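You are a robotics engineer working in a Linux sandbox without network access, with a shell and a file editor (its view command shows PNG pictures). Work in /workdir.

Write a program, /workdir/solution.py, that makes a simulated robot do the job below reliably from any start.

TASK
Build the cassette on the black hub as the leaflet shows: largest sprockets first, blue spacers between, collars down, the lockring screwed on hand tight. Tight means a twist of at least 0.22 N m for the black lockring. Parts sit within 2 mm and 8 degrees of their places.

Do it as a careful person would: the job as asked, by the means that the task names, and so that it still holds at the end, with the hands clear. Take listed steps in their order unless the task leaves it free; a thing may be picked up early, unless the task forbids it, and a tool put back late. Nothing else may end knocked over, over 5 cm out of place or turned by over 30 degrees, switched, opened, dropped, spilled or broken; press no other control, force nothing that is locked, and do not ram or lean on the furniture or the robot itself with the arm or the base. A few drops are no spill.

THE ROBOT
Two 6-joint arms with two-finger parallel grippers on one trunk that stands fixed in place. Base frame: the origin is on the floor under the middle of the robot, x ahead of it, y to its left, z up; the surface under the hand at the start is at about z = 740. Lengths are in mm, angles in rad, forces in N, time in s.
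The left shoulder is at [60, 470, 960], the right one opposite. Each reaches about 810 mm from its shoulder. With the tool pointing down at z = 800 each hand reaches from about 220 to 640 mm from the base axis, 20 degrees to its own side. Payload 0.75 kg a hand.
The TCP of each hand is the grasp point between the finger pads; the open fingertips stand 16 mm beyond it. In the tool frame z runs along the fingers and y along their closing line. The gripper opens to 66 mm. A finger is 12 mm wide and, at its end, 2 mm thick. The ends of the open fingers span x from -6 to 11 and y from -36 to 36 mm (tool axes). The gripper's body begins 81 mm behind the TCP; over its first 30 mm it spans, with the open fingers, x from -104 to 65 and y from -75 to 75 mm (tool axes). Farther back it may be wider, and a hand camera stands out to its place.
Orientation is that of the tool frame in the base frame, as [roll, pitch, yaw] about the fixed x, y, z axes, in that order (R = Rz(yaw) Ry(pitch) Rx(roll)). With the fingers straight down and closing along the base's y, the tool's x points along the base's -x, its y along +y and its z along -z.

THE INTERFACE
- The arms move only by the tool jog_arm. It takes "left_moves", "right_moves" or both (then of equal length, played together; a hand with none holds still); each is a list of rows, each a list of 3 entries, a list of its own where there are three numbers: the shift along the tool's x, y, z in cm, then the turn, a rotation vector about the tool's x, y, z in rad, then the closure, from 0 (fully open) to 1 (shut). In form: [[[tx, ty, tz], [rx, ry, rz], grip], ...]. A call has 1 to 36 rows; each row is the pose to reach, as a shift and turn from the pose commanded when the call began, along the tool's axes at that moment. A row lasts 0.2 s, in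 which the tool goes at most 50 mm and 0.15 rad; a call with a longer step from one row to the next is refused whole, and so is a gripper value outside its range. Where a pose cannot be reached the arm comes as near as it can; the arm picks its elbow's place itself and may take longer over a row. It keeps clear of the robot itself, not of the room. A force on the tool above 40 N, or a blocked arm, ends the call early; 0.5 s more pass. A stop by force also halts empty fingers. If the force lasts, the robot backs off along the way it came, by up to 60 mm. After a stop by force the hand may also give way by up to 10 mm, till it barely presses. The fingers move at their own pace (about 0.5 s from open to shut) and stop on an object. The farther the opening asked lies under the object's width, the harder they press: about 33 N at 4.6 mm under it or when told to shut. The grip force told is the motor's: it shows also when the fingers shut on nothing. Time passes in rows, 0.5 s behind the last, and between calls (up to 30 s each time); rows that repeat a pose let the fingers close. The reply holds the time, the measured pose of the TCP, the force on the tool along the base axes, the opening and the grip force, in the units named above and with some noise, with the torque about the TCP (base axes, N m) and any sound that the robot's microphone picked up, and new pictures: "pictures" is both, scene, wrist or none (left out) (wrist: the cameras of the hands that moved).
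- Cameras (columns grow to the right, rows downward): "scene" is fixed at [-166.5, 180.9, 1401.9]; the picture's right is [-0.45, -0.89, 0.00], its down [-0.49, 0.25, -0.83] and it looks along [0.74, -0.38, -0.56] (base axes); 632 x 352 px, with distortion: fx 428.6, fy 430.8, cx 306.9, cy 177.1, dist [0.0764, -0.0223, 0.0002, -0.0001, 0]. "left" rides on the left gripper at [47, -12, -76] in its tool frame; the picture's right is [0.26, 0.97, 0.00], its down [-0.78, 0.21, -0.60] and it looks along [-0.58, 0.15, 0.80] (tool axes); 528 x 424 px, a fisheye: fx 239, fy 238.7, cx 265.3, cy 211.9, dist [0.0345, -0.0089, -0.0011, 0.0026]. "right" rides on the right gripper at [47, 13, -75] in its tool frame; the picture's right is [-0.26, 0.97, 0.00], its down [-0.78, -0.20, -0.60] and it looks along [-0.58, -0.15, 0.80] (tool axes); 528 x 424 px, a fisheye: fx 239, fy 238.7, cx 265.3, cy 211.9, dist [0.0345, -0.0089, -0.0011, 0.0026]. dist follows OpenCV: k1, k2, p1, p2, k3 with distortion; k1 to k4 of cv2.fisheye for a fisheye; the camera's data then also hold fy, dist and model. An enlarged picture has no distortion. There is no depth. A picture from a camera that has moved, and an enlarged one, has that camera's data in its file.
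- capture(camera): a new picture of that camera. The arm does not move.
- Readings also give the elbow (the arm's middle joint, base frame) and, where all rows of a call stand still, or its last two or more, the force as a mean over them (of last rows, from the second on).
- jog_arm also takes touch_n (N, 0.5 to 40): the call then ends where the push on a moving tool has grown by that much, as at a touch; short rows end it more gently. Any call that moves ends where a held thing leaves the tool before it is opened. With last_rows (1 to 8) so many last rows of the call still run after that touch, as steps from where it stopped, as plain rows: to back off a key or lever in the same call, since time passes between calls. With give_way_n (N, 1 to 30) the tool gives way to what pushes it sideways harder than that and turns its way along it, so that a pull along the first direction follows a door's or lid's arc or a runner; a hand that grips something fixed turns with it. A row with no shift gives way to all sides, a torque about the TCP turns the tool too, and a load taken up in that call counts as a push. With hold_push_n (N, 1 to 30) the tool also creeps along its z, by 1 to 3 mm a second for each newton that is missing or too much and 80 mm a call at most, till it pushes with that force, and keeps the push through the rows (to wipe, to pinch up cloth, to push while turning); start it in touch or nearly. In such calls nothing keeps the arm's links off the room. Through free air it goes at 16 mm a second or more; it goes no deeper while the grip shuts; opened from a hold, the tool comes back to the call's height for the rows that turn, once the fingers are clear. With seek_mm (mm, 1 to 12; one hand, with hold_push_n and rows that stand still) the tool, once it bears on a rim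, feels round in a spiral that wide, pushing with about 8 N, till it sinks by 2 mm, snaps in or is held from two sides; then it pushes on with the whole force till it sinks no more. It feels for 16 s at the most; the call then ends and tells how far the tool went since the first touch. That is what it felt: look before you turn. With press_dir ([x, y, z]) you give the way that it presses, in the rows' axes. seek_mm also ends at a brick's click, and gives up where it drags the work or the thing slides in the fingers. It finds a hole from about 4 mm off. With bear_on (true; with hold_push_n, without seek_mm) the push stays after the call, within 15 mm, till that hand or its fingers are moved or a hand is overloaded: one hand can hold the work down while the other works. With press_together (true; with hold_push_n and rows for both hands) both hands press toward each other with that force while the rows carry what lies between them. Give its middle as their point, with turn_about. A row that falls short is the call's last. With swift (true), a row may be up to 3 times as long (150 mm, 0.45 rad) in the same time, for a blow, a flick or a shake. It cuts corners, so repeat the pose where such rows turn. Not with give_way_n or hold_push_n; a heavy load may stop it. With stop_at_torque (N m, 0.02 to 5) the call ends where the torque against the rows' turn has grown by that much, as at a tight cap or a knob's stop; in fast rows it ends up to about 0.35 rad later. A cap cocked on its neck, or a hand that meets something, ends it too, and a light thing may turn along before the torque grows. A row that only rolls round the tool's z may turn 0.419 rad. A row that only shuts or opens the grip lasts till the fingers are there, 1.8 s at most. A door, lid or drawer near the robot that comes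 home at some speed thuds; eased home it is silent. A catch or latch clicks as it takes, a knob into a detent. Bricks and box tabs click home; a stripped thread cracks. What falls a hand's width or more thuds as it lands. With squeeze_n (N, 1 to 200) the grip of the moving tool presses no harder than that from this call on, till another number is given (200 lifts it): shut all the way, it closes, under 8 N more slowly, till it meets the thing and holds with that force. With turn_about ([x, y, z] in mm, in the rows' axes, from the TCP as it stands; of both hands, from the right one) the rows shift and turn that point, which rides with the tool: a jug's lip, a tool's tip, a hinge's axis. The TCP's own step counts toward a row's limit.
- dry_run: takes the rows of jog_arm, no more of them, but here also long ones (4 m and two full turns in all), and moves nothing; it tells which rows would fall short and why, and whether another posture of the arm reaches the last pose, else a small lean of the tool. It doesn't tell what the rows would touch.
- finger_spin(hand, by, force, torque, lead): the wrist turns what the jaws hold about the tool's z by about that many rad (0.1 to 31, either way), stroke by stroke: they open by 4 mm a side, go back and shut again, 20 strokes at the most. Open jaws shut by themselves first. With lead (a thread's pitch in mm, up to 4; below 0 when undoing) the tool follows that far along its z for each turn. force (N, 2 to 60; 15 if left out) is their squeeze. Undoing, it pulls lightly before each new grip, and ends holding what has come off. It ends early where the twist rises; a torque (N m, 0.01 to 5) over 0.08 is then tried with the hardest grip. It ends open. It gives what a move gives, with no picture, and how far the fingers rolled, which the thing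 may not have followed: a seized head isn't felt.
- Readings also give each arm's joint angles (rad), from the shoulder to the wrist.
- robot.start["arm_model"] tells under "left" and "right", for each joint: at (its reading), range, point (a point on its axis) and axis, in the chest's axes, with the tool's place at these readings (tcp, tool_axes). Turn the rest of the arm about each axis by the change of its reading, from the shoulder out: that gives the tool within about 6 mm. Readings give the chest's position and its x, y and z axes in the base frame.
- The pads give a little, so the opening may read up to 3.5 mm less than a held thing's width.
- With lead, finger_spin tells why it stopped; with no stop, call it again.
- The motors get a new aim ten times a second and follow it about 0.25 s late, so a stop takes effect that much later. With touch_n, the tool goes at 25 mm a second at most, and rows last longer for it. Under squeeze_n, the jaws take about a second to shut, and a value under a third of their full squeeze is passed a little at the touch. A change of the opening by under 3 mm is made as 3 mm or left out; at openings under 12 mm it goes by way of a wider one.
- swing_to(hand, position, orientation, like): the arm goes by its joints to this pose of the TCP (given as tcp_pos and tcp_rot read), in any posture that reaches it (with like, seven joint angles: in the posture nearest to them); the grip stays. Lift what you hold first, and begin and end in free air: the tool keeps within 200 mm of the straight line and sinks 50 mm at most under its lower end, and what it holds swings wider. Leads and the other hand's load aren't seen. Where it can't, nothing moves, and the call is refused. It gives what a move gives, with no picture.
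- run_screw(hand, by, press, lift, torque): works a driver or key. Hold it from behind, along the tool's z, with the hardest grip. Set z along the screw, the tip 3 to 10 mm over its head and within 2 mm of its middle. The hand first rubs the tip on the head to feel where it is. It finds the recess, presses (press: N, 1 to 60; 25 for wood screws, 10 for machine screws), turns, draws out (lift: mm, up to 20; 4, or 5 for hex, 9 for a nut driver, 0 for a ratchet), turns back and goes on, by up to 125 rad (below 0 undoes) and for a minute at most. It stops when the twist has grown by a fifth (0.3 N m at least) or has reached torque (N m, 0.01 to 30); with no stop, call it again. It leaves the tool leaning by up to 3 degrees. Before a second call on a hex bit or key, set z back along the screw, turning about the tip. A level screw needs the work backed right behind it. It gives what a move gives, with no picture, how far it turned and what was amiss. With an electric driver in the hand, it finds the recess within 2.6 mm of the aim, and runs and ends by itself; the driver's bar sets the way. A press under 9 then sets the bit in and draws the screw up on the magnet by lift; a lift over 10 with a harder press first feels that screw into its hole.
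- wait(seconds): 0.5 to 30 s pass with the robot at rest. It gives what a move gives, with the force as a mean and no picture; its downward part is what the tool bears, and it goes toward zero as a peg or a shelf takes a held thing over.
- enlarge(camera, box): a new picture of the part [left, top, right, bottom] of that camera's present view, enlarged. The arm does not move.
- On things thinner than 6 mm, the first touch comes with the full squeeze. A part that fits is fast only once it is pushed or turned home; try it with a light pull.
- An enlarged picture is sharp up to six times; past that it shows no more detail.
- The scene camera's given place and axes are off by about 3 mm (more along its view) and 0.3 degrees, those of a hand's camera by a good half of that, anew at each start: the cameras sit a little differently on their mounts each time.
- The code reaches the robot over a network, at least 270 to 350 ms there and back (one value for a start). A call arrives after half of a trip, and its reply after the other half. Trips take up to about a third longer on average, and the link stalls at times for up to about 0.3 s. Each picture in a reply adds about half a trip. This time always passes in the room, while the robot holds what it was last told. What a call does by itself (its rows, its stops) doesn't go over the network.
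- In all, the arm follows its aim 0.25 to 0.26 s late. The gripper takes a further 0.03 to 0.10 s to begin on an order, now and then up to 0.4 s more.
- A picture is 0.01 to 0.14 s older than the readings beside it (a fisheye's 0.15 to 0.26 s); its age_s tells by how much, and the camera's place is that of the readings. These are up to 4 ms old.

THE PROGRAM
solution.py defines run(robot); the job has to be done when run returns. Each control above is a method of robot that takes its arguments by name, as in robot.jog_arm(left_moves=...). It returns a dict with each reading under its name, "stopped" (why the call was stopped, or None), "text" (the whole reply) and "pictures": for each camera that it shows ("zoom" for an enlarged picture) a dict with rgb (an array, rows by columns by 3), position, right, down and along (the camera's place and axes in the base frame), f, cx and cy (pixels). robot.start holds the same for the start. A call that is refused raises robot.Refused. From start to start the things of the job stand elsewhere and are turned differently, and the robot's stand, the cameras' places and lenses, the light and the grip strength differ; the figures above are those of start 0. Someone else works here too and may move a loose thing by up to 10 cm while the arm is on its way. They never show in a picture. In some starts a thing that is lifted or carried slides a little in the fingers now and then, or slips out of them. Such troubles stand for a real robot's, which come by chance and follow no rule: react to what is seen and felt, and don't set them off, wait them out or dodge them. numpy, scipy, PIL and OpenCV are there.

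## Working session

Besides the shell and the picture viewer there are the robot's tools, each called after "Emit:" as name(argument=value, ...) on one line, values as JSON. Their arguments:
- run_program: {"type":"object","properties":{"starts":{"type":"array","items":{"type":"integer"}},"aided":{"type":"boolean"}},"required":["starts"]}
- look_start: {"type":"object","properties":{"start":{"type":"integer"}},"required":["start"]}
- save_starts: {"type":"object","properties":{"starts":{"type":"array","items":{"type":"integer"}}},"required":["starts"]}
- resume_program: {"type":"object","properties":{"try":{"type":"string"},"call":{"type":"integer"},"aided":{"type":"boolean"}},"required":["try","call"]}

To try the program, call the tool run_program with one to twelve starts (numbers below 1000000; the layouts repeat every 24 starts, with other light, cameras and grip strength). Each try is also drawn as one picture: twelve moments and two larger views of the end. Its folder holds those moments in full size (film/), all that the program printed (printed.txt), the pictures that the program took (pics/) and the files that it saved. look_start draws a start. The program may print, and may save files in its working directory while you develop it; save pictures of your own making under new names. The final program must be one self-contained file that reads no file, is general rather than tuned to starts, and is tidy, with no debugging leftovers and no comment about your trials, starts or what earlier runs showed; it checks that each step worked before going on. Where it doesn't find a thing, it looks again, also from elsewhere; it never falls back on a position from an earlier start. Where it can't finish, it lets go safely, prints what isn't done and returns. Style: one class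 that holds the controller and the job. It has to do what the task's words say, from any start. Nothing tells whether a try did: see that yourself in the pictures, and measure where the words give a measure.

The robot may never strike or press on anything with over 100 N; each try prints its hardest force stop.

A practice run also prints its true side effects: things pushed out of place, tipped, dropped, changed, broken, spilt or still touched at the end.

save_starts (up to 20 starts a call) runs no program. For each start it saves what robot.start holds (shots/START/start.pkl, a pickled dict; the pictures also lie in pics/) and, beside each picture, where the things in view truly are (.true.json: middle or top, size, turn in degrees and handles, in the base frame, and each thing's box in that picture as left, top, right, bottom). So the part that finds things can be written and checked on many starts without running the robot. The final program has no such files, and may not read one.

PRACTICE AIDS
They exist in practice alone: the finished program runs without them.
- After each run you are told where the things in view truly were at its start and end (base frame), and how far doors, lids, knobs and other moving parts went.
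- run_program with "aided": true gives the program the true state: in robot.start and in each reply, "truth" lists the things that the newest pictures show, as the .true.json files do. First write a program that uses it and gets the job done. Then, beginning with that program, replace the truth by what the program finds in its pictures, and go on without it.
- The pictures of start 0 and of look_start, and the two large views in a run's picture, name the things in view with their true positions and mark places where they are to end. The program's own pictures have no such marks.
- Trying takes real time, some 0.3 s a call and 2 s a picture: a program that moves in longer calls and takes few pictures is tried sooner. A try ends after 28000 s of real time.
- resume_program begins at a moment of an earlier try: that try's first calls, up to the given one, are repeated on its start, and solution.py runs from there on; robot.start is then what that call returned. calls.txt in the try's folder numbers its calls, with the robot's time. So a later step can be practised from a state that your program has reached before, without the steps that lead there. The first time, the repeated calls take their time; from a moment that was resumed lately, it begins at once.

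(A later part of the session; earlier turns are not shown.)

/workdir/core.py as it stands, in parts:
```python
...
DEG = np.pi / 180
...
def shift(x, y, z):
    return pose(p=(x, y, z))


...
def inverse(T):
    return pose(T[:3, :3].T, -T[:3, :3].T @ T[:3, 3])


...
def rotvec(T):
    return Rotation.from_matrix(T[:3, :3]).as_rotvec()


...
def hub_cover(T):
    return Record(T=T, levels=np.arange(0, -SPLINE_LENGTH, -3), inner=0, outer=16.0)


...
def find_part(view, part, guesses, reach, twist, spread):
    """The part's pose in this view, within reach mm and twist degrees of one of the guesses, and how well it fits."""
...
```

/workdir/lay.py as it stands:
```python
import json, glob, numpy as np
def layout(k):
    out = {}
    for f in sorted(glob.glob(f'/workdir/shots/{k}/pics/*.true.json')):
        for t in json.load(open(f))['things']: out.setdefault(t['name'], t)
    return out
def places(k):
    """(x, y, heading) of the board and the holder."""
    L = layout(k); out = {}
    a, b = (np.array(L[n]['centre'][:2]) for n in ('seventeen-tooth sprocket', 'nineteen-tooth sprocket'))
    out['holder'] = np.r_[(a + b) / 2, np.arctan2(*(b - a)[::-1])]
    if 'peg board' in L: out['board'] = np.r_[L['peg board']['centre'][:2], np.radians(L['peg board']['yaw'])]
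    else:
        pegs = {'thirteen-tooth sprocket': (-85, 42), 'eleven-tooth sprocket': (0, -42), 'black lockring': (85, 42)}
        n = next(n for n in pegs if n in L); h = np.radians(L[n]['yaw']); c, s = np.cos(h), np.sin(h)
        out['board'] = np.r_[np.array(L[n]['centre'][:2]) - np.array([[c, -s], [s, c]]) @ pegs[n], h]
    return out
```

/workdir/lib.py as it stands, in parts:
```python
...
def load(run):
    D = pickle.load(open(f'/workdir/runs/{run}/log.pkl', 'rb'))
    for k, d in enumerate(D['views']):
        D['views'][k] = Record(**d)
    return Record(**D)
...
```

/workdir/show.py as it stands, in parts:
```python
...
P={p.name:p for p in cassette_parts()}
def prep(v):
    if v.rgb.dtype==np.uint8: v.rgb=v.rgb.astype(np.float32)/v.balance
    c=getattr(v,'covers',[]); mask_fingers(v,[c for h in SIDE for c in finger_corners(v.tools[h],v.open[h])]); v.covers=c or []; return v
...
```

```bash
cd /workdir && cat src/e_parts.py src/e_shape.py; sed -n 335,360p src/n_job.py; cat ed.py build.py show.py dv.py
```

```text
# ---------------------------------------------------------------- the parts, in the leaflet's order

HUB_HEIGHT = 157.0
SPLINE_LENGTH = 35.0
PLATE = 1.8
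COLLAR = 20.4
FINGER_END = 16.0
FINGER_EDGES = (-3.5, 8.5)
OPEN_WIDTH = 66.0
BACKWARD = np.array([0.0, 0.0, -1.0])  # in the tool's axes
TOUCH_DOWN = 2.5  # how far the fingertips aim under a surface that they are to rest on
# The leans of a grasp from above, in degrees, and their worth.
LEANS = {14: 1.0, 0: 0.6, 22: 0.5, -14: 0.4, 30: 0.3, 38: 0.2, -28: 0.15, 46: 0.12, 54: 0.06}


def pitch_radius(teeth):
    return 6.35 / np.sin(np.pi / teeth)


def standing(name, teeth, height, slot, grip, release):
    """A sprocket in the holder, which the left hand slides on by its faces."""
    radius = pitch_radius(teeth) + 1.4
    return Record(name=name, kind="sprocket", teeth=teeth, radius=radius, height=height, bore=16.2, grip=grip,
                  release=release, withdrawal=72 - grip, hand="left", slab="holder",
                  home=shift(slot, 0, 9.5 + radius) @ turn_y(np.pi / 2))


def lying(name, kind, teeth, peg):
    """A part on the peg board, which the right hand slides on by its rim."""
    radius, height, bore, rest = {"spacer": (20.75, 2.52, 18.0, 23.3), "lockring": (19.5, 14.0, 11.0, 17.0),
                                  "sprocket": (pitch_radius(max(teeth, 11)) + 1.4, 4.3, 16.2, 24.1)}[kind]
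    return Record(name=name, kind=kind, teeth=teeth, radius=radius, height=height, bore=bore, grip=bore - 4,
                  release=None, hand="right", slab="board", home=shift(*peg, rest))


def cassette_parts():
    """A part's frame lies in its middle, with z toward the lockring; rim is the z of its widest plate, and grip the
    fingertips' distance from its axis when they pinch its faces.  The other levels are those of its underside, from
    the top of the freehub: bottom when it is seated, release when the fingers can go no deeper."""
    parts = [standing("sprocket cluster", 30, 10.44, 41, 28, -33.5),
             lying("first spacer", "spacer", 0, (-85, -42)),
             standing("21-tooth sprocket", 21, PLATE, -40, 27, -9.5),
             lying("second spacer", "spacer", 0, (0, 42)),
             standing("19-tooth sprocket", 19, PLATE, 80, 26, -8.0),
             lying("third spacer", "spacer", 0, (85, -42)),
             standing("17-tooth sprocket", 17, PLATE, -80, 25, -6.0),
             standing("15-tooth sprocket", 15, 4.3, 0, 23.5, -6.0),
             lying("13-tooth sprocket", "sprocket", 13, (-85, 42)),
             lying("11-tooth sprocket", "sprocket", 11, (0, -42)),
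             lying("lockring", "lockring", 0, (85, 42))]
    stack = -SPLINE_LENGTH
    for part in parts:
        part.bottom, stack = (-2.6 if part.kind == "lockring" else stack), stack + part.height
        part.rim = {"spacer": 0.0, "lockring": 3.3, "sprocket": (part.height - PLATE) / 2}[part.kind]
        part.mass, part.rim = (0.3, -part.rim) if part.teeth == 30 else (0.002 * part.teeth, part.rim)
        part.state, part.pose, part.tried, part.misses, part.tries, part.slack = "home", None, [], [], 0, 0
        part.grasps = sorted(face_grasps(part) + edge_grasps(part) + bore_grasps(part), key=lambda grasp: -grasp.worth)
    return parts


# A grasp has the tool's pose T in the part's frame, the width between the shut and between the open fingers, and
# the shift back, in the tool's axes, that frees them.  With one marked own, the part's hand can slide it on the hub.

def face_grasps(part):
    """Grasps across the part's thickness."""
    middle, width = (part.rim, PLATE) if part.teeth == 15 else (0.0, part.height)
    tool = shift(-part.grip - FINGER_END, 0, middle) @ turn_y(np.pi / 2)
    back = (part.radius - part.grip + 15) * BACKWARD
    return [Record(T=turn_z(a * DEG) @ tool @ turn_z(roll * DEG), kind="face", own=part.hand == "left", worth=worth,
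                   width=width, spread=part.height + gap, back=back, press=0.0, at_hub=None)
            for a in range(0, 360, 5) for roll in (-90, 90) for gap, worth in ((18, 1.0), (9, 0.5))]


def pinch(lean, height, floor):
    """The tool from above, closing along y and leaning by so many degrees toward x, with its pads centred on
    the point (0, 0, height) and their lowest corners at floor."""
    lean, depth = lean * DEG, height - floor
    inward = min(depth / np.tan(2 * abs(lean) + 1e-3), np.ptp(FINGER_EDGES) / 2 - depth * np.tan(abs(lean)))
    side, corner = (1, FINGER_EDGES[1]) if lean >= 0 else (-1, FINGER_EDGES[0])
    return shift(-side * inward, 0, floor) @ POINT_DOWN @ turn_y(-lean) @ shift(-corner, 0, -FINGER_END)


def edge_spans(part, side):
    """Where fingers from this side can close on the part: across it ("rim") or from its bore to its rim ("wall").
    Each has the outer radius, the number of places around, the levels of the grip and of the fingers' ends, how far
    these are pressed down, the play of the open fingers and the worth.  The fingers reach past the widest plate or
    down to what it lies on; where that plate is the lowest, they rest on it and take what stands out of it."""
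    height, under, spans = side * part.rim, -part.height / 2, []
    if part.teeth == 30 and side > 0:
        return spans
    if 2 * part.radius < OPEN_WIDTH - 8:
        spans += [("rim", part.radius, 36, height, height - (3.1 if part.teeth else 4.0), 0.0, 16, 1.0),
                  ("rim", part.radius, 36, height, under, TOUCH_DOWN, 16, 0.5)]
    if part.kind != "lockring":
        spans += [("wall", part.radius, part.teeth or 18, height, height - depth, 0.0, 16, worth)
                  for depth, worth in ((7.0, 0.5), (3.5, 0.25))]
    if part.teeth and height < 0:
        spans += [("rim", COLLAR, 36, PLATE / 2, under + PLATE, TOUCH_DOWN, 7, 0.3)]
    elif part.kind != "lockring":
        spans += [("wall", part.radius, part.teeth or 18, height, under, TOUCH_DOWN, 16, 0.25)]
    return spans


def edge_grasps(part):
    """Grasps from above or below.  Only upright fingers get a hold on a thin plate that lies on a surface."""
    grasps = []
    for side, lean in product((1, -1), LEANS):
        for kind, outer, count, height, floor, press, play, worth in edge_spans(part, side):
            inner = part.bore - 2 if kind == "wall" else -outer
            slant = np.tan(abs(lean) * DEG) * (kind == "wall")
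            if floor < height - 10 or (part.height / 2 - floor) * slant > 8 or lean and height - floor < 1:
                continue
            tool = shift(0, (outer + inner) / 2, -press) @ pinch(lean, height, floor)
            back = 30 * (BACKWARD if lean < 30 else UP @ tool[:3, :3])
            grasps += [Record(T=turn_z(a) @ (tool if side > 0 else POINT_DOWN @ tool), kind=kind, press=press,
                              own=kind == "rim" and side > 0, worth=worth * LEANS[lean], width=outer - inner,
                              spread=min(outer - inner + play, OPEN_WIDTH), back=back, at_hub=None)
                       for a in np.arange(count) * 2 * np.pi / count - np.pi / 2]
    return grasps


def bore_grasps(part):
    """Grasps with the fingers spread in the bore: the one way to lift the cluster when it lies on its wide side."""
    grasps = []
    for flip, lean in product((np.eye(4), POINT_DOWN), [lean for lean in LEANS if lean < 50 and part.teeth == 30]):
        tool = shift(0, 0, part.height / 2) @ pinch(lean, 0, -8.0 if lean <= 30 else -7.0)
        back = 30 * (BACKWARD if lean < 30 else UP @ tool[:3, :3])
        grasps += [Record(T=turn_z(a * DEG) @ flip @ tool, kind="bore", own=False, worth=0.4 * LEANS[lean],
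                          width=2 * part.bore - 6, spread=0, back=back, press=0.0, at_hub=None)
                   for a in range(0, 360, 10)]
    return grasps


def hooks(part, hand):
    """Poses of the shut fingers, in the form of grasps: in the bore of a resting part, the deeper the better, or
    pressed on the upper face of a light one.  Their play is how far the fingers go before the part follows."""
    centre, upper = part.pose[:3, 3], np.sign(part.pose[2, 2]) * part.height / 2 * UP
    spots = [(centre - (part.height / 2 + depth) * UP, part.bore - 4, worth)
             for depth, worth in ((8, 1.0), (4, 0.8), (0, 0.6), (-6, 0.5)) if depth > 1 - part.height]
    ring = max(part.radius - 7, part.bore + 1.5) * level(np.arange(20, 360, 40) * DEG) + upper
    spots += [(point, 3.0, 0.15) for point in carry(part.pose, ring) if part.mass < 0.1]
    tip = np.array([(x, y, FINGER_END) for x in FINGER_EDGES for y in (-2, 2)])
    found = []
    for heading, lean, roll in product(range(-80, 81, 20), (0, 20, 38, 50), range(0, 360, 45)):
        R = turn_z(outward(hand, centre) + heading * DEG) @ POINT_DOWN @ turn_y(-lean * DEG) @ turn_z(roll * DEG)
        corners = carry(R, tip)
        lowest = corners[corners[:, 2].argmin()]
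        point = np.r_[(lowest + corners.mean(0))[:2] / 2, lowest[2] + TOUCH_DOWN]
        found += [Record(T=inverse(part.pose) @ pose(p=spot - point) @ R, kind="hook", own=False, play=play, width=0,
                         worth=worth * (1 - lean / 100), spread=0, back=30 * UP @ R[:3, :3], press=TOUCH_DOWN)
                  for spot, play, worth in spots if lean or not heading]
    return found


def pivoted(held, angle):
    """A held part's pose after it has turned about the fingers' closing line."""
    return pose(turn_y(angle)[:3, :3] @ held[:3, :3], held[:3, 3])


def alike(A, B, degrees):
    return np.trace(A[:3, :3].T @ B[:3, :3]) > 1 + 2 * np.cos(degrees * DEG) and np.linalg.norm((A - B)[:3, 3]) < 30


# ---------------------------------------------------------------- room to move

HAND_BALLS = np.array([[0, y, -85, 22] for y in (-58, -29, 0, 29, 58)]
                      + [[54, 0, -80, 25], [-60, 0, -122, 24], [-95, 0, -117, 30]]
                      + [[-3, 0, z, 38] for z in (-120, -160, -200)], float)
FINGER_TIPS = [len(HAND_BALLS) + k for k in (0, 1, 3, 4)]
FINGER_SKIN = np.array([(x, y, FINGER_END - back) for back in (0, 5, 10, 17, 25) for y in (0, 2.5 + 0.4 * back)
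                        for x in np.linspace(FINGER_EDGES[0] - 0.4 * back, FINGER_EDGES[1] + 0.35 * back, 3)])
KEEP_OUT = [[0, 0, 0, 175, 600, 0, 835],  # the robot's stand and the feet of its arms
            [60, 470, 0, 0, 0, 65, 1000],
            [60, -470, 0, 0, 0, 65, 1000],
            [400, -760, 0, 600, 100, 0, 2000],  # the wall on the right
            [625, 300, 0, 55, 75, 0, 775],  # the next workplace: its tray, its hub and its parts
            [500, 435, 0, 0, 0, 50, 900],
            [570, 650, 0, 170, 130, 0, 800]]


def arm_balls(hand, q, errors, opening):
    """Balls (x, y, z, radius) that cover the forearm, the gripper and the fingers."""
    T = true_tool(hand, q, errors)
    elbow, wrist = links(hand, q)[0][:3, 3], carry(T, (0, 0, -HAND))
    fingers = [[x, side * (opening / 2 + y), z, r] for side in (-1, 1)
               for x, y, z, r in ((2, 1, 11, 6), (0, 6, -8, 13), (0, 14, -40, 26))]
    balls = np.vstack([HAND_BALLS, fingers])
    forearm = [[*(elbow + share * (wrist - elbow)), 38] for share in np.linspace(0, 0.85, 6)]
    return np.vstack([np.c_[carry(T, balls[:, :3]), balls[:, 3]], forearm])


def finger_points(T, openings):
    """Points on the ends of both fingers at these openings, as balls of no size."""
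    points = np.vstack([(FINGER_SKIN + (0, opening / 2, 0)) * (1, side, 1) for opening in openings for side in (-1, 1)])
    return np.c_[carry(T, points), np.zeros(len(points))]


def part_balls(part, T):
    rim = carry(T, (part.radius - 6) * level(np.linspace(0, 2 * np.pi, 20, endpoint=False)))
    return np.c_[rim, np.full(len(rim), max(6, part.height / 2 + 2))]


def bench_boxes(places, parts):
    """Boxes (x, y, heading, half length, half width, rounding, top) for the room, the slabs, pegs and slots."""
    boxes = KEEP_OUT + [[*places[name], slab.length / 2, slab.width / 2, 0, TABLE_Z + 10]
                        for name, slab in SLABS.items()]
    for part in parts[:-1]:
        x, y = (slab_pose(places[part.slab]) @ part.home)[:2, 3]
        sizes = ([(0, 0, 15.5, 24), (20, 7, 0, 22)] if part.slab == "board" else
                 [(12, 36, 0, 38)] if part.teeth == 30 else [(8, 30, 0, 26)])
        boxes += [[x, y, places[part.slab][2], *size[:3], TABLE_Z + size[3]] for size in sizes]
    return np.array(boxes)


def leaflet_front(places, parts):
    """The leaflet stands at the back of the bench, behind all that lies there."""
    corners = [carry(slab_pose(places[name]), np.array([(1, 1, 0), (1, -1, 0), (-1, 1, 0), (-1, -1, 0)])
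                     * (slab.length / 2, slab.width / 2, 0))[:, 0].max() for name, slab in SLABS.items()]
    return max([578] + corners + [part.pose[0, 3] + part.radius for part in parts if part.state == "found"]) + 12


def beside(others, balls):
    return Record(balls=np.vstack([others.balls, balls]), boxes=others.boxes, front=others.front)


def gaps(balls, others):
    """Each ball's gap to the others' balls and boxes, the bench and the leaflet behind."""
    x, y, z, r = balls.T
    rounds = cdist(balls[:, :3], others.balls[:, :3]) - others.balls[:, 3]
    bx, by, heading, length, width, rounding, top = others.boxes.T[:, :, None]
    u, v = (np.abs((x - bx) * np.cos(a) + (y - by) * np.sin(a)) for a in (heading, heading + np.pi / 2))
    boxes = outside(outside(u - length, v - width) - rounding, z - top)
    leaflet = np.maximum.reduce([0.9 * (others.front - x) + 0.42 * (z - TABLE_Z), z - 1010, -420 - y])
    return np.minimum.reduce([rounds.min(1), boxes.min(0), z - TABLE_Z, leaflet]) - r


def clearance(balls, others):
    return gaps(balls, others).min()


def overlap(part, T, others):
    """How deep, summed over its rim, the part at T lies in other things."""
    rim = carry(T, part.radius * level(np.arange(72) * 5 * DEG))
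    return np.maximum(2 - gaps(np.c_[rim, np.zeros(len(rim))], others), 0).sum()


def outside(a, b):
    """The distance from a corner's solid, given those from its two faces."""
    return np.hypot(np.maximum(a, 0), np.maximum(b, 0)) + np.minimum(np.maximum(a, b), 0)


# ---------------------------------------------------------------- outlines of the hub and the parts
# An outline is an array of edge points, each with its place, its tangent and the normals of its two faces.

def edge_points(a, b, face, other, spacing):
    """Outline points spread along the straight edges from a to b."""
    rows = []
    for a, b, face, other in zip(*np.broadcast_arrays(a, b, face, other)):
        count = max(1, int(np.linalg.norm(b - a) / spacing))
        rows += [[a + (b - a) * (k + 0.5) / count, unit(b - a), face, other] for k in range(count)]
    return np.array(rows)


def loop(corners, levels, spacing, hollow):
    """The edges of a wall on a closed polygon; levels lists (z, +1 or -1) for its top and bottom edges."""
    ends = np.roll(corners, -1, 0)
    out = np.cross(unit(ends - corners), -UP if hollow else UP)
    return np.vstack([edge_points(corners + z * UP, ends + z * UP, out, side * UP, spacing) for z, side in levels])


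def wall(radii, angles, levels, spacing, hollow=False):
    return loop(np.asarray(radii, float)[..., None] * level(np.asarray(angles, float)), levels, spacing, hollow)


def circle(radius, levels, hollow=False, count=60):
    return wall(radius / np.cos(np.pi / count), np.arange(count) * 2 * np.pi / count, levels, 99, hollow)


def ninefold(outline):
    return np.vstack([outline @ turn_z(k * 40 * DEG)[:3, :3].T for k in range(9)])


def teeth_outline(teeth, levels):
    shares = np.array([0.0, 0.07, 0.14, 0.23, 0.32, 0.41, 0.5])
    heights = np.array([2.0, 2.0, 0.06, -1.37, -2.97, -3.65, -3.78])
    shares, heights = np.r_[-shares[:0:-1], shares[1:-1]], np.r_[heights[:0:-1], heights[1:-1]]
    angles = (np.arange(teeth)[:, None] + 0.5 + shares).ravel() * 2 * np.pi / teeth
    return wall(np.tile(heights, teeth) + pitch_radius(teeth), angles, levels, 9)


def bore_outline(levels):
    angles = np.arange(9)[:, None] * 40 + np.array([-10.32, 0, 10.32, 10.32, 20, 29.68])
    return wall(np.tile([17.38] * 3 + [16.2] * 3, 9), angles.ravel() * DEG, levels, 1.3, True)


def window_outline(outer, levels):
    angles = np.linspace(7.11, 32.89, 5) * DEG
    return ninefold(wall([outer] * 5 + [24.08] * 5, np.r_[angles, angles[::-1]], levels, 3.5, True))


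def hole_outline(centre, radius, levels):
    return ninefold(loop(radius * level(np.arange(12) * np.pi / 6) + (centre, 0, 0), levels, 9, True))


@lru_cache(None)
def part_outlines(kind, teeth, side):
    """The round or nine-fold features of a part, and its teeth, as they show from above (side 1) or below (-1)."""
    def faces(height):
        return [(height / 2, 1), (-height / 2, -1)]

    if kind == "spacer":
        return [np.vstack([circle(18.03, faces(2.7), True), circle(20.4, faces(2.7))])]
    if kind == "lockring":
        end = [circle(10.98, [(7, 1)], True)] if side > 0 else [circle(10.45, [(-7.5, -1)], True),
                                                                circle(12.95, [(-7.5, -1)])]
        return [np.vstack(end + [circle(19.05, [(7, 1), (-0.36, -1)])])]
    if teeth == 30:
        windows = window_outline(39.62 if side > 0 else 51.73, [(5.22 * side, side), ((5.22 - PLATE) * side, -side)])
        rims = [teeth_outline(30, [(PLATE - 5.22, 1), (-5.22, -1)])]
        if side > 0:
            rims += [teeth_outline(27, [(PLATE / 2, 1)]), teeth_outline(24, [(5.22, 1)])]
        return [np.vstack([bore_outline(faces(10.44)), windows]), np.vstack(rims)]
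    if teeth <= 15:
        inner = [bore_outline(faces(4.21))] + ([circle(COLLAR, [(-2.1, -1)])] if side < 0 else [])
        return [np.vstack(inner), teeth_outline(teeth, [(2.1, 1), (2.1 - PLATE, -1)])]
    both = faces(PLATE)
    holes = {21: window_outline(33.54, both), 19: hole_outline(27.26, 5.68, both), 17: hole_outline(25.25, 3.64, both)}
    return [np.vstack([bore_outline(both), holes[teeth]]), teeth_outline(teeth, both)]


@lru_cache(None)
def hub_outlines():
    """The round features of the freehub and its ribs; the origin is the middle of its top, a rib lies on x."""
    rounds = [circle(13.85, [(0, 1)], True), circle(15.3, [(0, 1)]),
              circle(6.99, [(3.02, 1)], count=36), circle(8.47, [(1.44, 1)], count=36)]
    out, side = np.eye(3)[:2]
    ribs = [edge_points([[17.25, -2.64, -1.25]], [[17.25, 2.64, -1.25]], out, UP, 1.3)]
    for s in (-1, 1):
        corner = [[17.25, s * 2.64, -1.25]]
        ribs += [edge_points([[15.97, s * 1.48, 0]], corner, UP, s * side, 1.0),
                 edge_points(corner, [[17.25, s * 2.64, -12]], out, s * side, 2.5)]
    return np.vstack(rounds), ninefold(np.vstack(ribs))


def finger_corners(T, opening):
    """The corners of each finger; the first four are those of its tip."""
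    return [carry(T, [[x, side * (opening / 2 + y), z] for x, y, z in (
        (-3, 0, 16), (7, 0, 16), (-3, 2, 16), (7, 2, 16), (-28, 4, -45), (28, 4, -45), (-28, 28, -42), (28, 28, -42))])
        for side in (-1, 1)]


def mask_fingers(view, fingers):
    free = np.ones(view.rgb.shape[:2], np.float32)
    for corners in fingers:
        if carry(inverse(view.T), corners)[:, 2].min() > 5:
            cv2.fillConvexPoly(free, cv2.convexHull(np.round(project(view, corners)).astype(np.int32)), 0)
    view.free = cv2.erode(free, np.ones((11, 11)), borderValue=0)
    view.covers, view.maps = [], {}


def mask_part(view, part):
    rim = carry(part.pose, (part.radius + 3) * level(np.arange(24) * 15 * DEG))
    if carry(inverse(view.T), rim)[:, 2].min() > 5:
        cv2.fillConvexPoly(view.free, cv2.convexHull(np.round(project(view, rim)).astype(np.int32)), 0)


def part_cover(part, T):
    """A cover is a pile of flat rings that hides what lies behind it."""
    levels = (0, 7) if part.kind == "lockring" else (-part.height / 2, part.height / 2)
    return Record(T=T, levels=levels, inner=part.bore - 0.5, outer=part.radius)


def hub_cover(T):
    return Record(T=T, levels=np.arange(0, -SPLINE_LENGTH, -3), inner=0, outer=16.0)
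        """How far over the hub's top the held part leaves the camera a view of it."""
        return 30 if part.kind == "lockring" else 14

    def over_hub(self, part, gap):
        """The tool's pose that holds the part in line with the splines, its underside gap mm over the hub's top."""
        return part.target @ shift(0, 0, gap + part.height / 2) @ inverse(self.arms[part.hand].held)

    def offset(self, part):
        """Where the middle of the held part's underside is, from the hub's top."""
        return carry(inverse(part.target) @ self.tool(part.hand) @ self.arms[part.hand].held, (0, 0, -part.height / 2))

    def measure_held(self, part, reach):
        """Finds the held part and the hub in one picture of the right camera."""
        arm, tool = self.arms[part.hand], self.tool(part.hand)
        guess = tool @ arm.held
        centre = guess[:3, 3] - (14 if part.kind == "lockring" else 4) * UP
        view = self.zoom("right", centre, max(part.radius + 5 + reach / 2, 34))
        view.covers = [hub_cover(self.hub)]
        T, share = find_part(view, part, deeper(view, guess, (-2, 0, 2)), reach, 4, [2, 2, 2, 0.01, 0.01])
        if share < 0.4 or part.teeth and reach > 5:
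            say('    wide', share)  # dev
            pivots = [0] if part.hand == "left" else range(-20, 21, 10)
            guesses = [U for a in pivots for U in deeper(view, tool @ pivoted(arm.held, a * DEG), (-5, 0, 5))]
            T, share = max((T, share), find_part(view, part, guesses, 15, 20, [3, 3, 3, 0.05, 0.05]), key=second)
        hub, hub_share = self.see_hub(view, [part_cover(part, T)])
        keep(view, 'held', part, T, hub)  # dev
def sub(path, old, new, count=1):
    path='/workdir/src/'+path; s=open(path).read(); assert old in s,(path,old); open(path,'w').write(s.replace(old,new,count))
import glob,sys
parts=sorted(glob.glob('/workdir/src/[a-y]_*.py'))
core=''.join(open(p).read() for p in parts)
open('/workdir/core.py','w').write(core+'\n\ndef say(*a): pass\ndef keep(*a, **k): pass\ndef mark(*a): pass\n')
if sys.argv[1:]==['final']:
    open('/workdir/solution.py','w').write(''.join(l for l in core.splitlines(True) if not l.rstrip().endswith('# dev')))
elif len(sys.argv)>1:
    open('/workdir/solution.py','w').write(core+''.join(open(p).read() for p in sys.argv[1:]))
from lib import *
import sys
P={p.name:p for p in cassette_parts()}
def prep(v):
    if v.rgb.dtype==np.uint8: v.rgb=v.rgb.astype(np.float32)/v.balance
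    c=getattr(v,'covers',[]); mask_fingers(v,[c for h in SIDE for c in finger_corners(v.tools[h],v.open[h])]); v.covers=c or []; return v
def outline_of(v,part,T):
    side=1 if (v.T[:3,3]-T[:3,3])@T[:3,2]>0 else -1
    return np.vstack(part_outlines(part.kind,part.teeth,side))
def picture(v,size=440,label='',marks=True):
    prep(v); im=bgr(v.rgb,0.6,0.65); s=size/max(im.shape); im=cv2.resize(im,None,fx=s,fy=s,interpolation=cv2.INTER_AREA if s<1 else cv2.INTER_CUBIC)
    if marks and getattr(v,'fit',None) is not None and v.part:
        v.covers=[]
        dots(im,project(v,carry(v.fit,in_sight(v,outline_of(v,P[v.part],v.fit),v.fit)[:,0])),(0,255,0),s,0.7)
    if marks and getattr(v,'hub',None) is not None:
        dots(im,project(v,carry(v.hub,in_sight(v,np.vstack(hub_outlines()),v.hub)[:,0])),(255,255,0),s,0.5)
    cv2.putText(im,f'{label} {v.call} {v.hand} {getattr(v,"tag","")}',(4,14),0,0.5,(0,255,255)); return im
if __name__=='__main__':
    ims=[]; size=440; marks=True
    for a in sys.argv[1:]:
        if a.isdigit(): size=int(a); continue
        if a=='plain': marks=False; continue
        r,_,sel=a.partition(':'); D=load(r)
        V=[v for v in D.views if not sel or any(int(x.split('-')[0])<=v.call<=int(x.split('-')[-1]) if x[0].isdigit() else getattr(v,'tag','')==x for x in sel.split(','))]
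        ims+=[picture(v,size,r[:3],marks) for v in V]
    print(len(ims)); m.mont(ims[-16:],'v/m.png',min(1800//size,len(ims)))
import sys,re
lines=open(f'/workdir/runs/{sys.argv[1]}/dev.txt').read().split('\n')
skip=sys.argv[2].split(',') if len(sys.argv)>2 else ['settled','pressed','off ','held','lowered','spot','survey','brought']
n=0
for l in lines:
    s=l.strip()
    if s.startswith('spot'): n+=1
    if s.startswith('spot') and float(s.split()[-1])>0.28 or not any(s.startswith(k) or s.startswith('## '+k) for k in skip):
        print((f'({n}) ' if n else '')+re.sub(r' +',' ',l)[:200]); n=0
```

```bash
cd /workdir && cat lib.py fake.py | head -120; ls runs | tail -30; python3 dv.py 049_start147 settled,survey,spot | tail -70
```

```text
import pickle, numpy as np, cv2, m
from core import *
np.set_printoptions(linewidth=200, suppress=True, precision=2)
def load(run):
    D = pickle.load(open(f'/workdir/runs/{run}/log.pkl', 'rb'))
    for k, d in enumerate(D['views']):
        D['views'][k] = Record(**d)
    return Record(**D)
def bgr(rgb, gain=0.55, gamma=0.8):
    return np.ascontiguousarray((255 * np.clip(rgb * gain, 0, 1) ** gamma).astype('u1')[..., ::-1])
def grid(im, half, step, every=10):
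    for v in np.arange(-(half // every) * every, half + 1, every):
        p = int(round((v + half) / step)); c = (0, 255, 0) if v == 0 else (0, 200, 200) if v % (5 * every) == 0 else (90, 90, 0)
        o = im.copy(); cv2.line(o, (p, 0), (p, im.shape[0]), c, 1); cv2.line(o, (0, p), (im.shape[1], p), c, 1); im = cv2.addWeighted(o, 0.5, im, 0.5, 0)
    return im
def dots(im, px, c=(0, 255, 0), s=1.0, r=1):
    for p in px:
        if np.all(np.abs(p) < 5000): cv2.circle(im, tuple(int(round(v)) for v in ((p + 0.5) * s - 0.5) * 16), int(r * 16), c, -1, cv2.LINE_AA, 4)
    return im
"""Kinematic stand-in robot for planning checks."""
import core, sys, time, numpy as np, pickle
from core import *
from lay import layout, places
np.set_printoptions(linewidth=200, suppress=True, precision=2)
LOGS=[]
def say(*a): LOGS.append(' '.join(str(round(float(x),2)) if isinstance(x,(float,np.floating)) else str(x) for x in a))
core.say=say; core.deeper=lambda view,T,steps:[T]
class Fake(CassetteJob):
    def __init__(s,k):
        st=pickle.load(open(f'/workdir/shots/{k}/start.pkl','rb'))
        CassetteJob.__init__(s,Record(start=st)); L=layout(k); s.reply=dict(st); s.rows=0; s.worst=[]; s.carry=0
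        for n,t in (('board','peg board'),('holder','sprocket holder')):
            s.put_slab(n,places(k)[n])
        s.places['foot']=np.array([510,-105,-np.pi/2]); s.hub=slab_pose(s.places['foot'])@shift(0,0,HUB_HEIGHT)
        for h in SIDE: s.arms[h].q=s.arms[h].aim=s.park_joints(h)
    def follow(s,hand,path,rest=True):
        for q in path: assert joint_margin(q)>0.02,(hand,q/DEG)
        a=s.arms[hand]
        if a.load: s.carry+=np.linalg.norm(np.diff([forward(hand,q)[:3,3] for q in [a.q]+path],axis=0),axis=1).sum()
        a.q=path[-1]; s.rows+=len(path)+6; s.check_loads()
    def settle(s,hand,goal,point,sideways,heights,lift=0,tries=12): s.arms[hand].q=s.joints(hand,shift(0,0,lift)@goal)
    def rest(s,hand): pass
    def best_grasp(s,*a):
        g,sc=CassetteJob.best_grasp(s,*a)
        if g: s.w=g.width-0.3
        return g,sc
    def grip(s,hand,width,squeeze=200,down_to=None):
        s.reply[hand+'_opening']=width if width else s.w; return s.opening(hand)
    def zoom(s,hand,point,radius):
        a=s.arms[hand]; return Record(T=s.tool(hand)@a.mount)
    def see_hub(s,view,covers): return s.hub,0.7
    def press(s,part,depth,shifts): s.arms[part.hand].q=s.joints(part.hand,s.over_hub(part,max(-4,part.bottom)))
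    def height_over_seat(s,part): return 0
    def tighten(s,ring):
        for a in (-STROKE,0,STROKE): say('  ring margin',joint_margin(s.joints('right',s.round_lockring(ring,a))))
core.find_part=lambda view,part,guesses,*a:(guesses[0],0.6)
if __name__=='__main__':
  for k in map(int,sys.argv[1:]):
    j=Fake(k); t0=time.time(); print('== layout',k,j.places['holder'],j.places['board'])
    for p in j.parts:
        LOGS.clear(); c=j.carry
        try: j.mount(p)
        except Exception as e: print('   FAIL',repr(e)); p.state='fitted'; j.arms[p.hand].load=None
        print('  ',p.name.ljust(18),'carry',int(j.carry-c),'|'.join(l.strip() for l in LOGS if any(w in l for w in('grasp','lacks','meeting','margin'))))
    print('   rows',j.rows,'cpu',round(time.time()-t0))
047_start118
047_start119
047_start120
047_start121
047_start122
047_start123
048_start124
048_start125
048_start126
048_start127
048_start128
048_start129
048_start130
048_start131
048_start132
048_start133
048_start134
048_start139
049_start135
049_start136
049_start137
049_start138
049_start140
049_start141
049_start142
049_start143
049_start144
049_start145
049_start146
049_start147
 held [ 0.22 0.76 -1.87] [ -0.05 0.1 119.51] 0.49 hub [ 0.43 -0.74 -0.26] 0.82
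 off [ 1.34 -0.44 11.85] [ 0.44 0.06 -0.34]
## brought 15-tooth sprocket call 291 t 658.5 real 771
 held [0.29 0.09 0.29] [ 0.15 -0.06 0.03] 0.52 hub [ 0.45 -0.74 -0.22] 0.83
 off [ 0.87 -0.36 4. ] [ 1.16 0.06 -0.07]
 pressed [ 0.07 0.64 -8.57] [-4.6, 4.1, 3.9] 0.7
 held [-0.03 -0.07 -0.04] [-0.2 -0.18 0.04] 0.4 hub [ 0.4 -0.62 -0.26] 0.81
 off [ 0.02 0.44 -8.58] [ 0.55 -0.02 -0.05]
 seat [ 0.15 0.33 -0.24] [-0.06 -0. 0.13] 0.43 hub [ 0.25 -0.37 -0.03] 0.74
## done 15-tooth sprocket call 309 t 693.0 real 844
 grasp right rim True 0.0 1.0 0.76 0.77 87.89
 close [-1.25 0.24 0.24] [ 0.04 -0.1 0. ] 0.74
 take right rim True 0.0 1.0 0.76 0.77
 gripped 54.0 32.8 [ 0.69 -0.23 0.35] [1.0, -0.3, 0.5]
 wide 0.71
 held [-0.04 -1.98 -0.25] [-0.72 -0.12 -0.08] 0.71 hub [-0.51 0.45 -0.18] 0.64
 off [ 0.06 -1.47 12.68] [-0.58 -0.08 -0.22]
## brought 13-tooth sprocket call 329 t 730.2 real 876
 held [-0.4 1.17 0.39] [0.21 0.04 0.08] 0.71 hub [-0.18 0.6 0.25] 0.68
 off [-0.82 1.97 4.95] [0.72 0.19 0.16]
 pressed [-0.36 -0.13 -6.48] [-7.5, -6.1, 2.6] 54.0
 held [ 0.04 -0.09 -0.3 ] [ 0. -0.02 0.06] 0.57 hub [-0.33 0.62 -0.27] 0.73
 off [-0.29 -0.07 -6.26] [-0.29 -0.23 -0.19]
 seat [ 0.04 0.23 -0.12] [ 0.1 0.01 -0.14] 0.53 hub [-0.45 0.3 0.06] 0.73
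## done 13-tooth sprocket call 339 t 745.5 real 921
 grasp right rim True 0.0 1.0 0.82 0.77 89.9
 close [ 0.11 -1.19 0.15] [ 0.15 -0.02 0.16] 0.69
 take right rim True 0.0 1.0 0.82 0.77
 gripped 46.2 32.7 [ 0.54 -0.23 0.38] [1.5, -0.4, 0.8]
 wide 0.72
 held [ 0.39 -0.94 -1.78] [-0.15 -0.01 0.11] 0.72 hub [-0.51 0.59 -0.21] 0.69
 off [ 0.3 0.41 10.45] [ 0.03 -0.15 0.15]
## brought 11-tooth sprocket call 353 t 778.6 real 952
 held [ 0.31 -0.1 0.64] [-0.03 0.01 0.05] 0.73 hub [-0.61 0.44 0.11] 0.7
 off [-0.83 1.09 3.78] [0.3 0.52 0.04]
 pressed [-0.52 -0.1 -3.81] [-11.5, -10.3, 5.6] 46.2
 held [-0.46 0.26 0.83] [-0.02 -0.33 -0.1 ] 0.64 hub [-0.37 0.64 -0.37] 0.71
 off [-0.66 0.1 -2.5 ] [ 0.1 -0.63 -0.03]
 seat [ 0.34 -0.45 1.89] [-0.93 0.6 1.65] 0.22 hub [-0.33 0.55 0.41] 0.65
 seat [-0.19 -0.63 1.47] [-1.48 -0.74 1.7 ] 0.19 hub [-0.88 0.33 -0.04] 0.57
 seat [ 0.13 -0.96 1.41] [ 3.29 0.37 -2.49] 0.31 hub [-1.1 -0.73 -0.68] 0.66
 seat [ 0.72 -0.32 1.68] [ 0.53 1.75 -0.16] 0.33 hub [-0.25 0.46 0.36] 0.7
TROUBLE the 11-tooth sprocket is not on its seat
(1)  spot [ 508.4 -108.48 877.91] [ 508.01 -108.57 897.39] [-0.06 -0.05 1. ] 0.46
 confirm [ 507.62 -109.62 899.05] [-0.05 -0.03 1. ] 0.62
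 seat [0.18 0.5 0.61] [ 0.84 1.36 -0.79] 0.14 hub [ 0.1 -0.07 0.33] 0.65
 seat [ 0.19 -1.11 0.61] [-0.98 1.15 1.13] 0.3 hub [ 0.17 -0.73 -0.78] 0.64
## done 11-tooth sprocket call 398 t 867.7 real 1076
 grasp right rim True 0.0 1.0 0.72 0.77 83.15
 close [ 0.65 1.47 -0.37] [-0.03 -0.1 -0. ] 0.57
 take right rim True 0.0 1.0 0.71 0.77
 gripped 37.4 33.2 [-0.63 -0.68 -0.09] [7.3, 0.9, -0.2]
 held [0.24 0.89 0.37] [ 0.06 -0.31 0. ] 0.55 hub [-0.27 0.39 0.01] 0.68
 off [ 0.19 0.58 29.55] [ 0.13 -0.27 -0.17]
## brought lockring call 413 t 898.9 real 1105
 held [-0.06 0.07 0.19] [ 0.01 -0.09 -0. ] 0.56 hub [ 0.61 0.86 -1.11] 0.21
 off [-0.04 -0.8 2.1 ] [ 0.23 -0.18 -0.33]
 pressed [ 1.26 -0.2 -0.62] [-4.9, -3.2, 9.1] 37.4
 pressed [-0.07 1.08 -2.59] [0.2, -2.6, 8.4] 37.4
 held [-0.22 -0.28 -0.02] [ 0.5 -0.23 0. ] 0.55 hub [-0.21 0.75 -0.17] 0.36
 off [-0.14 0.53 -2.43] [ 0.32 -0.3 -0.14]
 ring [-0.91 -1.33 4.41] [-0.01 -0.01 1. ] 0.69
 stroke 0 False [0. 0.07] -0.3 18.9
 stroke 1 False [0. 0.1] 0.3 19.1
 stroke 2 False [0. 0.22] 0.4 18.5
 ring [-0.91 -1.1 3.73] [-0. -0. 1.] 0.69
 stroke 3 True [0. 0.32 0.32 0.26 0.34 0.43] 0.5 33.2
 ring [-0.88 -0.54 3.92] [ 0. -0. 1.] 0.68
## end call 458 t 990.0 real 1226
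```

```bash
cd /workdir && python3 build.py && cat > t_seat.py <<'EOF'
from show import *
import glob,os,sys
from multiprocessing import Pool
def one(r):
    out=[]
    try: D=load(r)
    except Exception: return out
    for v in D.views:
        if getattr(v,'tag','')!='seat': continue
        prep(v); part=P[v.part]; hub=v.hub; v.covers=[hub_cover(hub)]
        seat=hub@inverse(D.hub)@v.guess
        guesses=[shift(0,0,z)@seat for z in np.arange(-1,2-part.bottom)]
        T,share=find_part(v,part,guesses,0.3,1,[0.4,0.4,2,0.05,0.05])
        off=inverse(seat)@T
        top=hub@inverse(D.hub)@v.guess@shift(0,0,-part.bottom)
        v.covers=[]
        U,s2=find_part(v,part,[shift(0,0,z)@top for z in (-1,1,3)],8,20,[3,3,3,0.05,0.05])
        o2=inverse(seat)@U
        out.append((r,v.call,part.name,share,off[2,3],17*np.linalg.norm(rotvec(off)[:2]),np.linalg.norm(off[:2,3]),s2,*o2[:3,3],*(rotvec(o2)/DEG)))
    return out
if __name__=='__main__':
    runs=[os.path.basename(p) for a in sys.argv[1:] for p in sorted(glob.glob(f'runs/{a}*'))]
    with Pool(os.cpu_count()) as p: R=sum(p.map(one,runs),[])
    pickle.dump(R,open('v/seat.pkl','wb'))
    print(len(R))
EOF
nproc; time python3 t_seat.py 047 048 049
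```

```text
2
379
real	0m23.878s
user	0m40.855s
sys	0m1.512s
```

```bash
cd /workdir && python3 - <<'EOF'
import pickle,numpy as np
np.set_printoptions(linewidth=200, suppress=True, precision=2)
R=pickle.load(open('v/seat.pkl','rb'))
for r in R:
    if r[7]>r[3]-0.05 or r[3]<0.36 and 'spacer' not in r[2]: print(r[0],r[1],r[2][:14].ljust(14),np.array(r[3:]))
EOF
```

```text
047_start112 320 15-tooth sproc [   0.21    4.12    1.45    0.32    0.18    1.87   -0.12    9.44   -2.58    3.92 -117.82]
047_start112 322 15-tooth sproc [  0.17   6.94   0.81   0.51   0.18   0.53  -0.97   6.84   1.51   2.57 121.63]
047_start112 396 11-tooth sproc [ 0.6  -0.16  0.07  0.13  0.56  0.13 -0.01 -0.15 -0.01 -0.19 -0.09]
047_start113 403 11-tooth sproc [ 0.61 -0.15  0.02  0.41  0.58 -0.08 -0.39 -0.13  0.03 -0.01  0.05]
047_start114 384 11-tooth sproc [ 0.6  -0.17  0.03  0.16  0.58  0.12 -0.12 -0.18  0.13 -0.17 -0.08]
047_start115 359 13-tooth sproc [ 0.46 -0.06  0.07  0.21  0.41 -0.04  0.2   0.02 -0.31  0.29  0.1 ]
047_start115 386 11-tooth sproc [ 0.56 -0.35  0.03  0.55  0.54  0.42  0.36 -0.36 -0.04 -0.08  0.13]
047_start117 352 11-tooth sproc [ 0.61 -0.1   0.03  0.07  0.59 -0.03 -0.05 -0.1   0.1  -0.07 -0.32]
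047_start118 444 11-tooth sproc [ 0.6  -0.15  0.03  0.39  0.58  0.25  0.29 -0.14 -0.1   0.06 -0.23]
047_start119 492 11-tooth sproc [ 0.59 -0.31  0.04  0.29  0.58 -0.27 -0.16 -0.34  0.02  0.23 -0.81]
047_start120 310 15-tooth sproc [   0.24    5.66    1.87    0.48    0.23   -0.1     1.12    8.23   -1.88   -4.88 -118.19]
047_start120 312 15-tooth sproc [   0.15    9.1     0.39    0.64    0.18    0.18    0.75    7.73    0.16   -0.95 -118.02]
047_start120 315 15-tooth sproc [   0.25    3.84    1.45    0.36    0.22    0.08   -0.41    5.71   -2.73   -2.07 -119.21]
047_start122 392 11-tooth sproc [ 0.59 -0.2   0.    0.29  0.57  0.06  0.29 -0.22 -0.07 -0.07 -0.04]
047_start123 346 11-tooth sproc [ 0.65 -0.1   0.03  0.4   0.61 -0.38 -0.12 -0.09 -0.13 -0.04 -0.21]
048_start124 352 11-tooth sproc [ 0.59 -0.15  0.02  0.3   0.55 -0.15  0.25 -0.18 -0.05 -0.02 -0.01]
048_start125 361 11-tooth sproc [ 0.59 -0.12  0.03  0.28  0.58  0.07  0.29 -0.14  0.16 -0.07 -0.19]
048_start126 347 11-tooth sproc [ 0.57 -0.32  0.01  0.46  0.54  0.22  0.39 -0.33 -0.08 -0.01 -0.04]
048_start127 365 11-tooth sproc [ 0.62 -0.08  0.03  0.62  0.58 -0.59  0.22 -0.09 -0.14 -0.02  0.04]
048_start128 355 11-tooth sproc [ 0.63 -0.12  0.01  0.34  0.6  -0.35  0.06 -0.13  0.04  0.   -0.06]
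048_start129 368 11-tooth sproc [ 0.65 -0.02  0.05  0.27  0.61 -0.28 -0.04 -0.03 -0.09 -0.08 -0.01]
048_start130 401 11-tooth sproc [ 0.54 -0.25  0.05  0.04  0.53  0.04 -0.04 -0.27  0.18 -0.09  0.28]
048_start131 310 15-tooth sproc [  0.18   3.65   1.22   0.49   0.16   1.65   1.28   9.14   2.11   1.07 122.26]
048_start131 312 15-tooth sproc [ 0.15  8.58  0.12  0.56  0.16  0.9   0.44  8.29 -0.97  1.55  2.52]
048_start131 315 15-tooth sproc [  0.24   4.55   2.07   0.22   0.19   0.32  -0.1    4.27   3.32   0.33 120.42]
048_start131 359 13-tooth sproc [ 0.47  0.07  0.08  0.33  0.42  0.21 -0.24  0.17  0.16  0.41  0.18]
048_start131 389 11-tooth sproc [ 0.56 -0.31  0.05  0.57  0.52  0.57  0.08 -0.32 -0.03  0.17  0.38]
048_start132 372 11-tooth sproc [ 0.64 -0.09  0.06  0.19  0.6  -0.08  0.17 -0.09 -0.    0.12  0.58]
048_start133 414 13-tooth sproc [ 0.51  0.06  0.03  0.1   0.46  0.1   0.03  0.06  0.08 -0.04  0.06]
048_start133 444 11-tooth sproc [ 0.6  -0.12  0.06  0.53  0.57 -0.32  0.43 -0.14  0.12 -0.23 -0.07]
048_start134 388 11-tooth sproc [ 0.63 -0.17  0.03  0.23  0.59 -0.1  -0.2  -0.17  0.01  0.09 -0.19]
048_start139 368 11-tooth sproc [ 0.59 -0.19  0.01  0.64  0.54  0.36  0.54 -0.2   0.08  0.05  0.22]
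049_start135 353 13-tooth sproc [ 0.48 -0.2   0.1   0.09  0.44 -0.04  0.09 -0.12  0.37  0.43  0.03]
049_start135 379 11-tooth sproc [ 0.56 -0.32  0.07  0.35  0.56  0.19 -0.3  -0.32 -0.23 -0.14  0.06]
049_start136 375 11-tooth sproc [ 0.63  0.01  0.06  0.31  0.58  0.23  0.2   0.02 -0.08 -0.06  0.01]
049_start137 142 21-tooth sproc [   0.17    8.98    0.96    0.68    0.09    0.42   -0.08   17.8     2.5     1.37 -151.88]
049_start137 144 21-tooth sproc [ 0.25  3.62  1.54  0.57  0.17  2.33 -0.24 14.16  1.26  2.6   0.59]
049_start137 379 11-tooth sproc [ 0.62 -0.01  0.07  0.16  0.59  0.16  0.06 -0.03  0.15  0.08  0.09]
049_start138 127 21-tooth sproc [ 0.21  3.65  1.6   0.59  0.11  3.92 -2.34 14.51  0.2   0.9  -3.47]
049_start138 129 21-tooth sproc [ 0.3   4.57  1.77  0.23  0.16  3.    0.78 12.46 -1.83  3.67 -0.25]
049_start138 346 11-tooth sproc [ 0.56 -0.19  0.06  0.18  0.55  0.2  -0.03 -0.2   0.15 -0.03 -0.07]
049_start141 395 11-tooth sproc [ 0.64 -0.06  0.04  0.36  0.6   0.33 -0.14 -0.06 -0.04  0.19 -0.38]
049_start142 132 21-tooth sproc [  0.15  10.82   0.44   0.95   0.1   -1.11  -3.23  23.57   0.44   0.24 -14.6 ]
049_start142 134 21-tooth sproc [ 0.22  2.49  1.17  0.68  0.13 -0.63  0.48 18.2  -0.32 -0.81 40.93]
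049_start142 383 11-tooth sproc [ 0.61 -0.24  0.02  0.44  0.58  0.4   0.2  -0.24 -0.02 -0.09  0.3 ]
049_start143 398 11-tooth sproc [ 0.63 -0.04  0.03  0.26  0.58  0.08 -0.24 -0.05  0.07  0.02 -0.36]
049_start144 376 15-tooth sproc [   0.14    4.88    0.08    0.92    0.15    1.49   -0.72    8.24   -0.85    1.82 -116.63]
049_start144 378 15-tooth sproc [ 0.16  8.77  0.4   1.27  0.24  0.22 -1.37  8.82  0.49  1.61  0.2 ]
049_start144 381 15-tooth sproc [  0.21   3.18   1.08   0.51   0.22  -0.48  -0.1    3.04   3.85  -1.55 120.57]
049_start144 447 11-tooth sproc [ 0.64 -0.02  0.06  0.53  0.59  0.46  0.29 -0.04  0.02  0.18  0.07]
049_start145 144 21-tooth sproc [ 0.17  9.81  0.48  0.57  0.12 -2.74  0.74 20.48 -1.45 -0.31 85.01]
049_start145 146 21-tooth sproc [   0.32    4.65    2.14    0.3     0.15   -2.32   -2.88   15.95    1.22   -0.27 -120.51]
049_start145 388 11-tooth sproc [ 0.58 -0.19  0.01  0.26  0.55  0.03 -0.25 -0.21  0.05  0.14  0.09]
049_start147 339 13-tooth sproc [ 0.53 -0.12  0.03  0.23  0.48  0.04  0.22 -0.1   0.09  0.05 -0.12]
049_start147 367 11-tooth sproc [ 0.23  1.71  0.35  0.47  0.65  0.32 -1.69  1.76  5.21  1.1  -2.74]
049_start147 370 11-tooth sproc [ 0.19  1.56  0.51  0.59  0.63  0.41 -1.83  1.81  5.19  0.95 -2.81]
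049_start147 373 11-tooth sproc [ 0.31  1.41  0.98  0.97  0.7   0.43 -1.6   1.8   5.1   0.87 -2.72]
049_start147 388 11-tooth sproc [ 0.33  1.68  0.54  0.79  0.66  1.2  -0.41  1.82  1.18  3.66 -0.13]
049_start147 395 11-tooth sproc [ 0.18  1.48  0.42  0.65  0.62  1.4  -0.08  1.62  1.22  3.24 -0.19]
049_start147 398 11-tooth sproc [ 0.31  0.59  0.45  1.13  0.64  1.28 -0.62  1.83  1.    3.6  -0.08]
```

```bash
cd /workdir && python3 show.py 440 plain 049_start137:142-146 049_start138:127-132 049_start144:376-392 && python3 dv.py 049_start137 settled,survey,spot | sed -n 18,42p; python3 dv.py 049_start144 settled,survey,spot | grep -A24 "done 17"
```

```text
8
## done sprocket cluster call 72 t 194.7 real 187
 grasp right rim True 0.0 1.0 0.88 0.81 95.3
 close [0.82 1.46 0.5 ] [-0.04 0.1 -0. ] 0.59
 take right rim True 0.0 1.0 0.88 0.81
 gripped 40.3 32.7 [ 0.02 0. -0.71] [2.6, 2.0, 0.1]
 held [-0.87 0.97 0.11] [ 0.41 -0.11 0. ] 0.55 hub [ 0.09 0.87 -0.22] 0.73
 off [-1.1 -0.16 12.84] [ 0.34 0.07 -0.1 ]
## brought first spacer call 87 t 228.0 real 230
 held [-0.2 -0.38 -0.13] [-0.06 0.12 -0. ] 0.54 hub [ 0.05 0.68 -0.44] 0.71
 off [ 1.32 -0.32 4.14] [-0.06 -0.37 -0.04]
 pressed [-0.47 0.02 -8.24] [-4.7, -3.8, 1.0] 40.3
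 held [ 0.07 0.15 -0.19] [-0.02 0.07 0. ] 0.58 hub [-0.05 0.79 -0.73] 0.73
 off [-0.38 0.03 -8.14] [0. 0.79 0.26]
 lowered -17.14 [ 0.15 -0.08 -15.12] [12.1, 9.2, 0.7]
 lowered -22.22 [ 0.47 0.01 -22.36] [6.3, 4.7, 11.8]
 seat [-0.97 0.21 2.25] [ 0.63 2.01 -0. ] 0.36 hub [ 0.07 0.6 -0.19] 0.77
## done first spacer call 105 t 255.0 real 275
 grasp left face True 0.0 1.0 0.79 0.33 37.84
 close [ 0.44 -2.03 0.25] [ 0. -0.15 2.42] 0.61
 take left face True 0.0 1.0 0.82 0.33
 gripped 0.7 33.2 [ 0.57 0.25 -0.01] [0.4, -0.1, -0.3]
 wide 0.58
 held [-0.62 2.2 -0.59] [-0.48 0.18 0.44] 0.58 hub [ 0.69 -0.17 0.14] 0.78
 off [-0.8 1.25 12.01] [-0.37 0.43 0.3 ]
## brought 21-tooth sprocket call 126 t 310.3 real 338
## done 17-tooth sprocket call 339 t 758.8 real 892
 grasp left face True 0.0 1.0 0.53 0.33 36.4
 close [-0.99 5.18 -0.21] [-1.48 -0.26 1.2 ] 0.44
 take left face True 0.0 1.0 0.53 0.33
 gripped 1.0 33.2 [ 0.16 0.76 -1.58] [-3.2, 3.2, -0.5]
 wide 0.66
 held [-0.14 1.74 -2.22] [ 0.81 2.53 119.46] 0.67 hub [ 0.63 0.05 -0.11] 0.81
 off [ 1.51 -1.07 11.68] [ 2.4 0.52 -0.5 ]
## brought 15-tooth sprocket call 358 t 809.3 real 936
 held [-0.32 0.46 -0.03] [-0.05 -0.07 -0.03] 0.57 hub [ 0.66 0.06 -0.2 ] 0.82
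 off [-0.79 -0.12 7.06] [ 0.27 -0.32 -0.15]
 pressed [ 0.03 0.42 -9.41] [-2.1, 1.3, 4.5] 1.0
 wide 0.37
 held [ 0.35 -0.24 -0.15] [ -0. 0.99 119.87] 0.38 hub [ 0.75 0.02 -0.13] 0.82
 off [ 0.05 -0.45 -9.63] [0. 0.08 0.03]
 seat [-0.53 -0.66 4.96] [ 0.43 -0.35 -0.09] 0.14 hub [ 0.01 -0.23 -0.04] 0.61
 seat [ 0.13 -1.31 8.71] [-0.16 1.23 0.84] 0.15 hub [ 0.08 -0.18 -0.37] 0.63
 seat [-0.49 -0.14 3.05] [2.54 2.18 0.74] 0.22 hub [ 0.45 -0.2 -0.25] 0.64
 seat [-0.49 -0.13 -0.28] [-0.16 -0.21 -0.12] 0.41 hub [-0.18 0.34 0.04] 0.74
## done 15-tooth sprocket call 391 t 883.2 real 1096
 grasp right rim True 0.0 1.0 0.7 0.68 77.73
 close [-0.69 0.83 -0.23] [-0.16 0.06 -0.04] 0.78
 take right rim True 0.0 1.0 0.69 0.68
 gripped 54.0 33.3 [-0.39 0.11 -0.01] [1.4, 1.6, 0.1]
 wide 0.78
```

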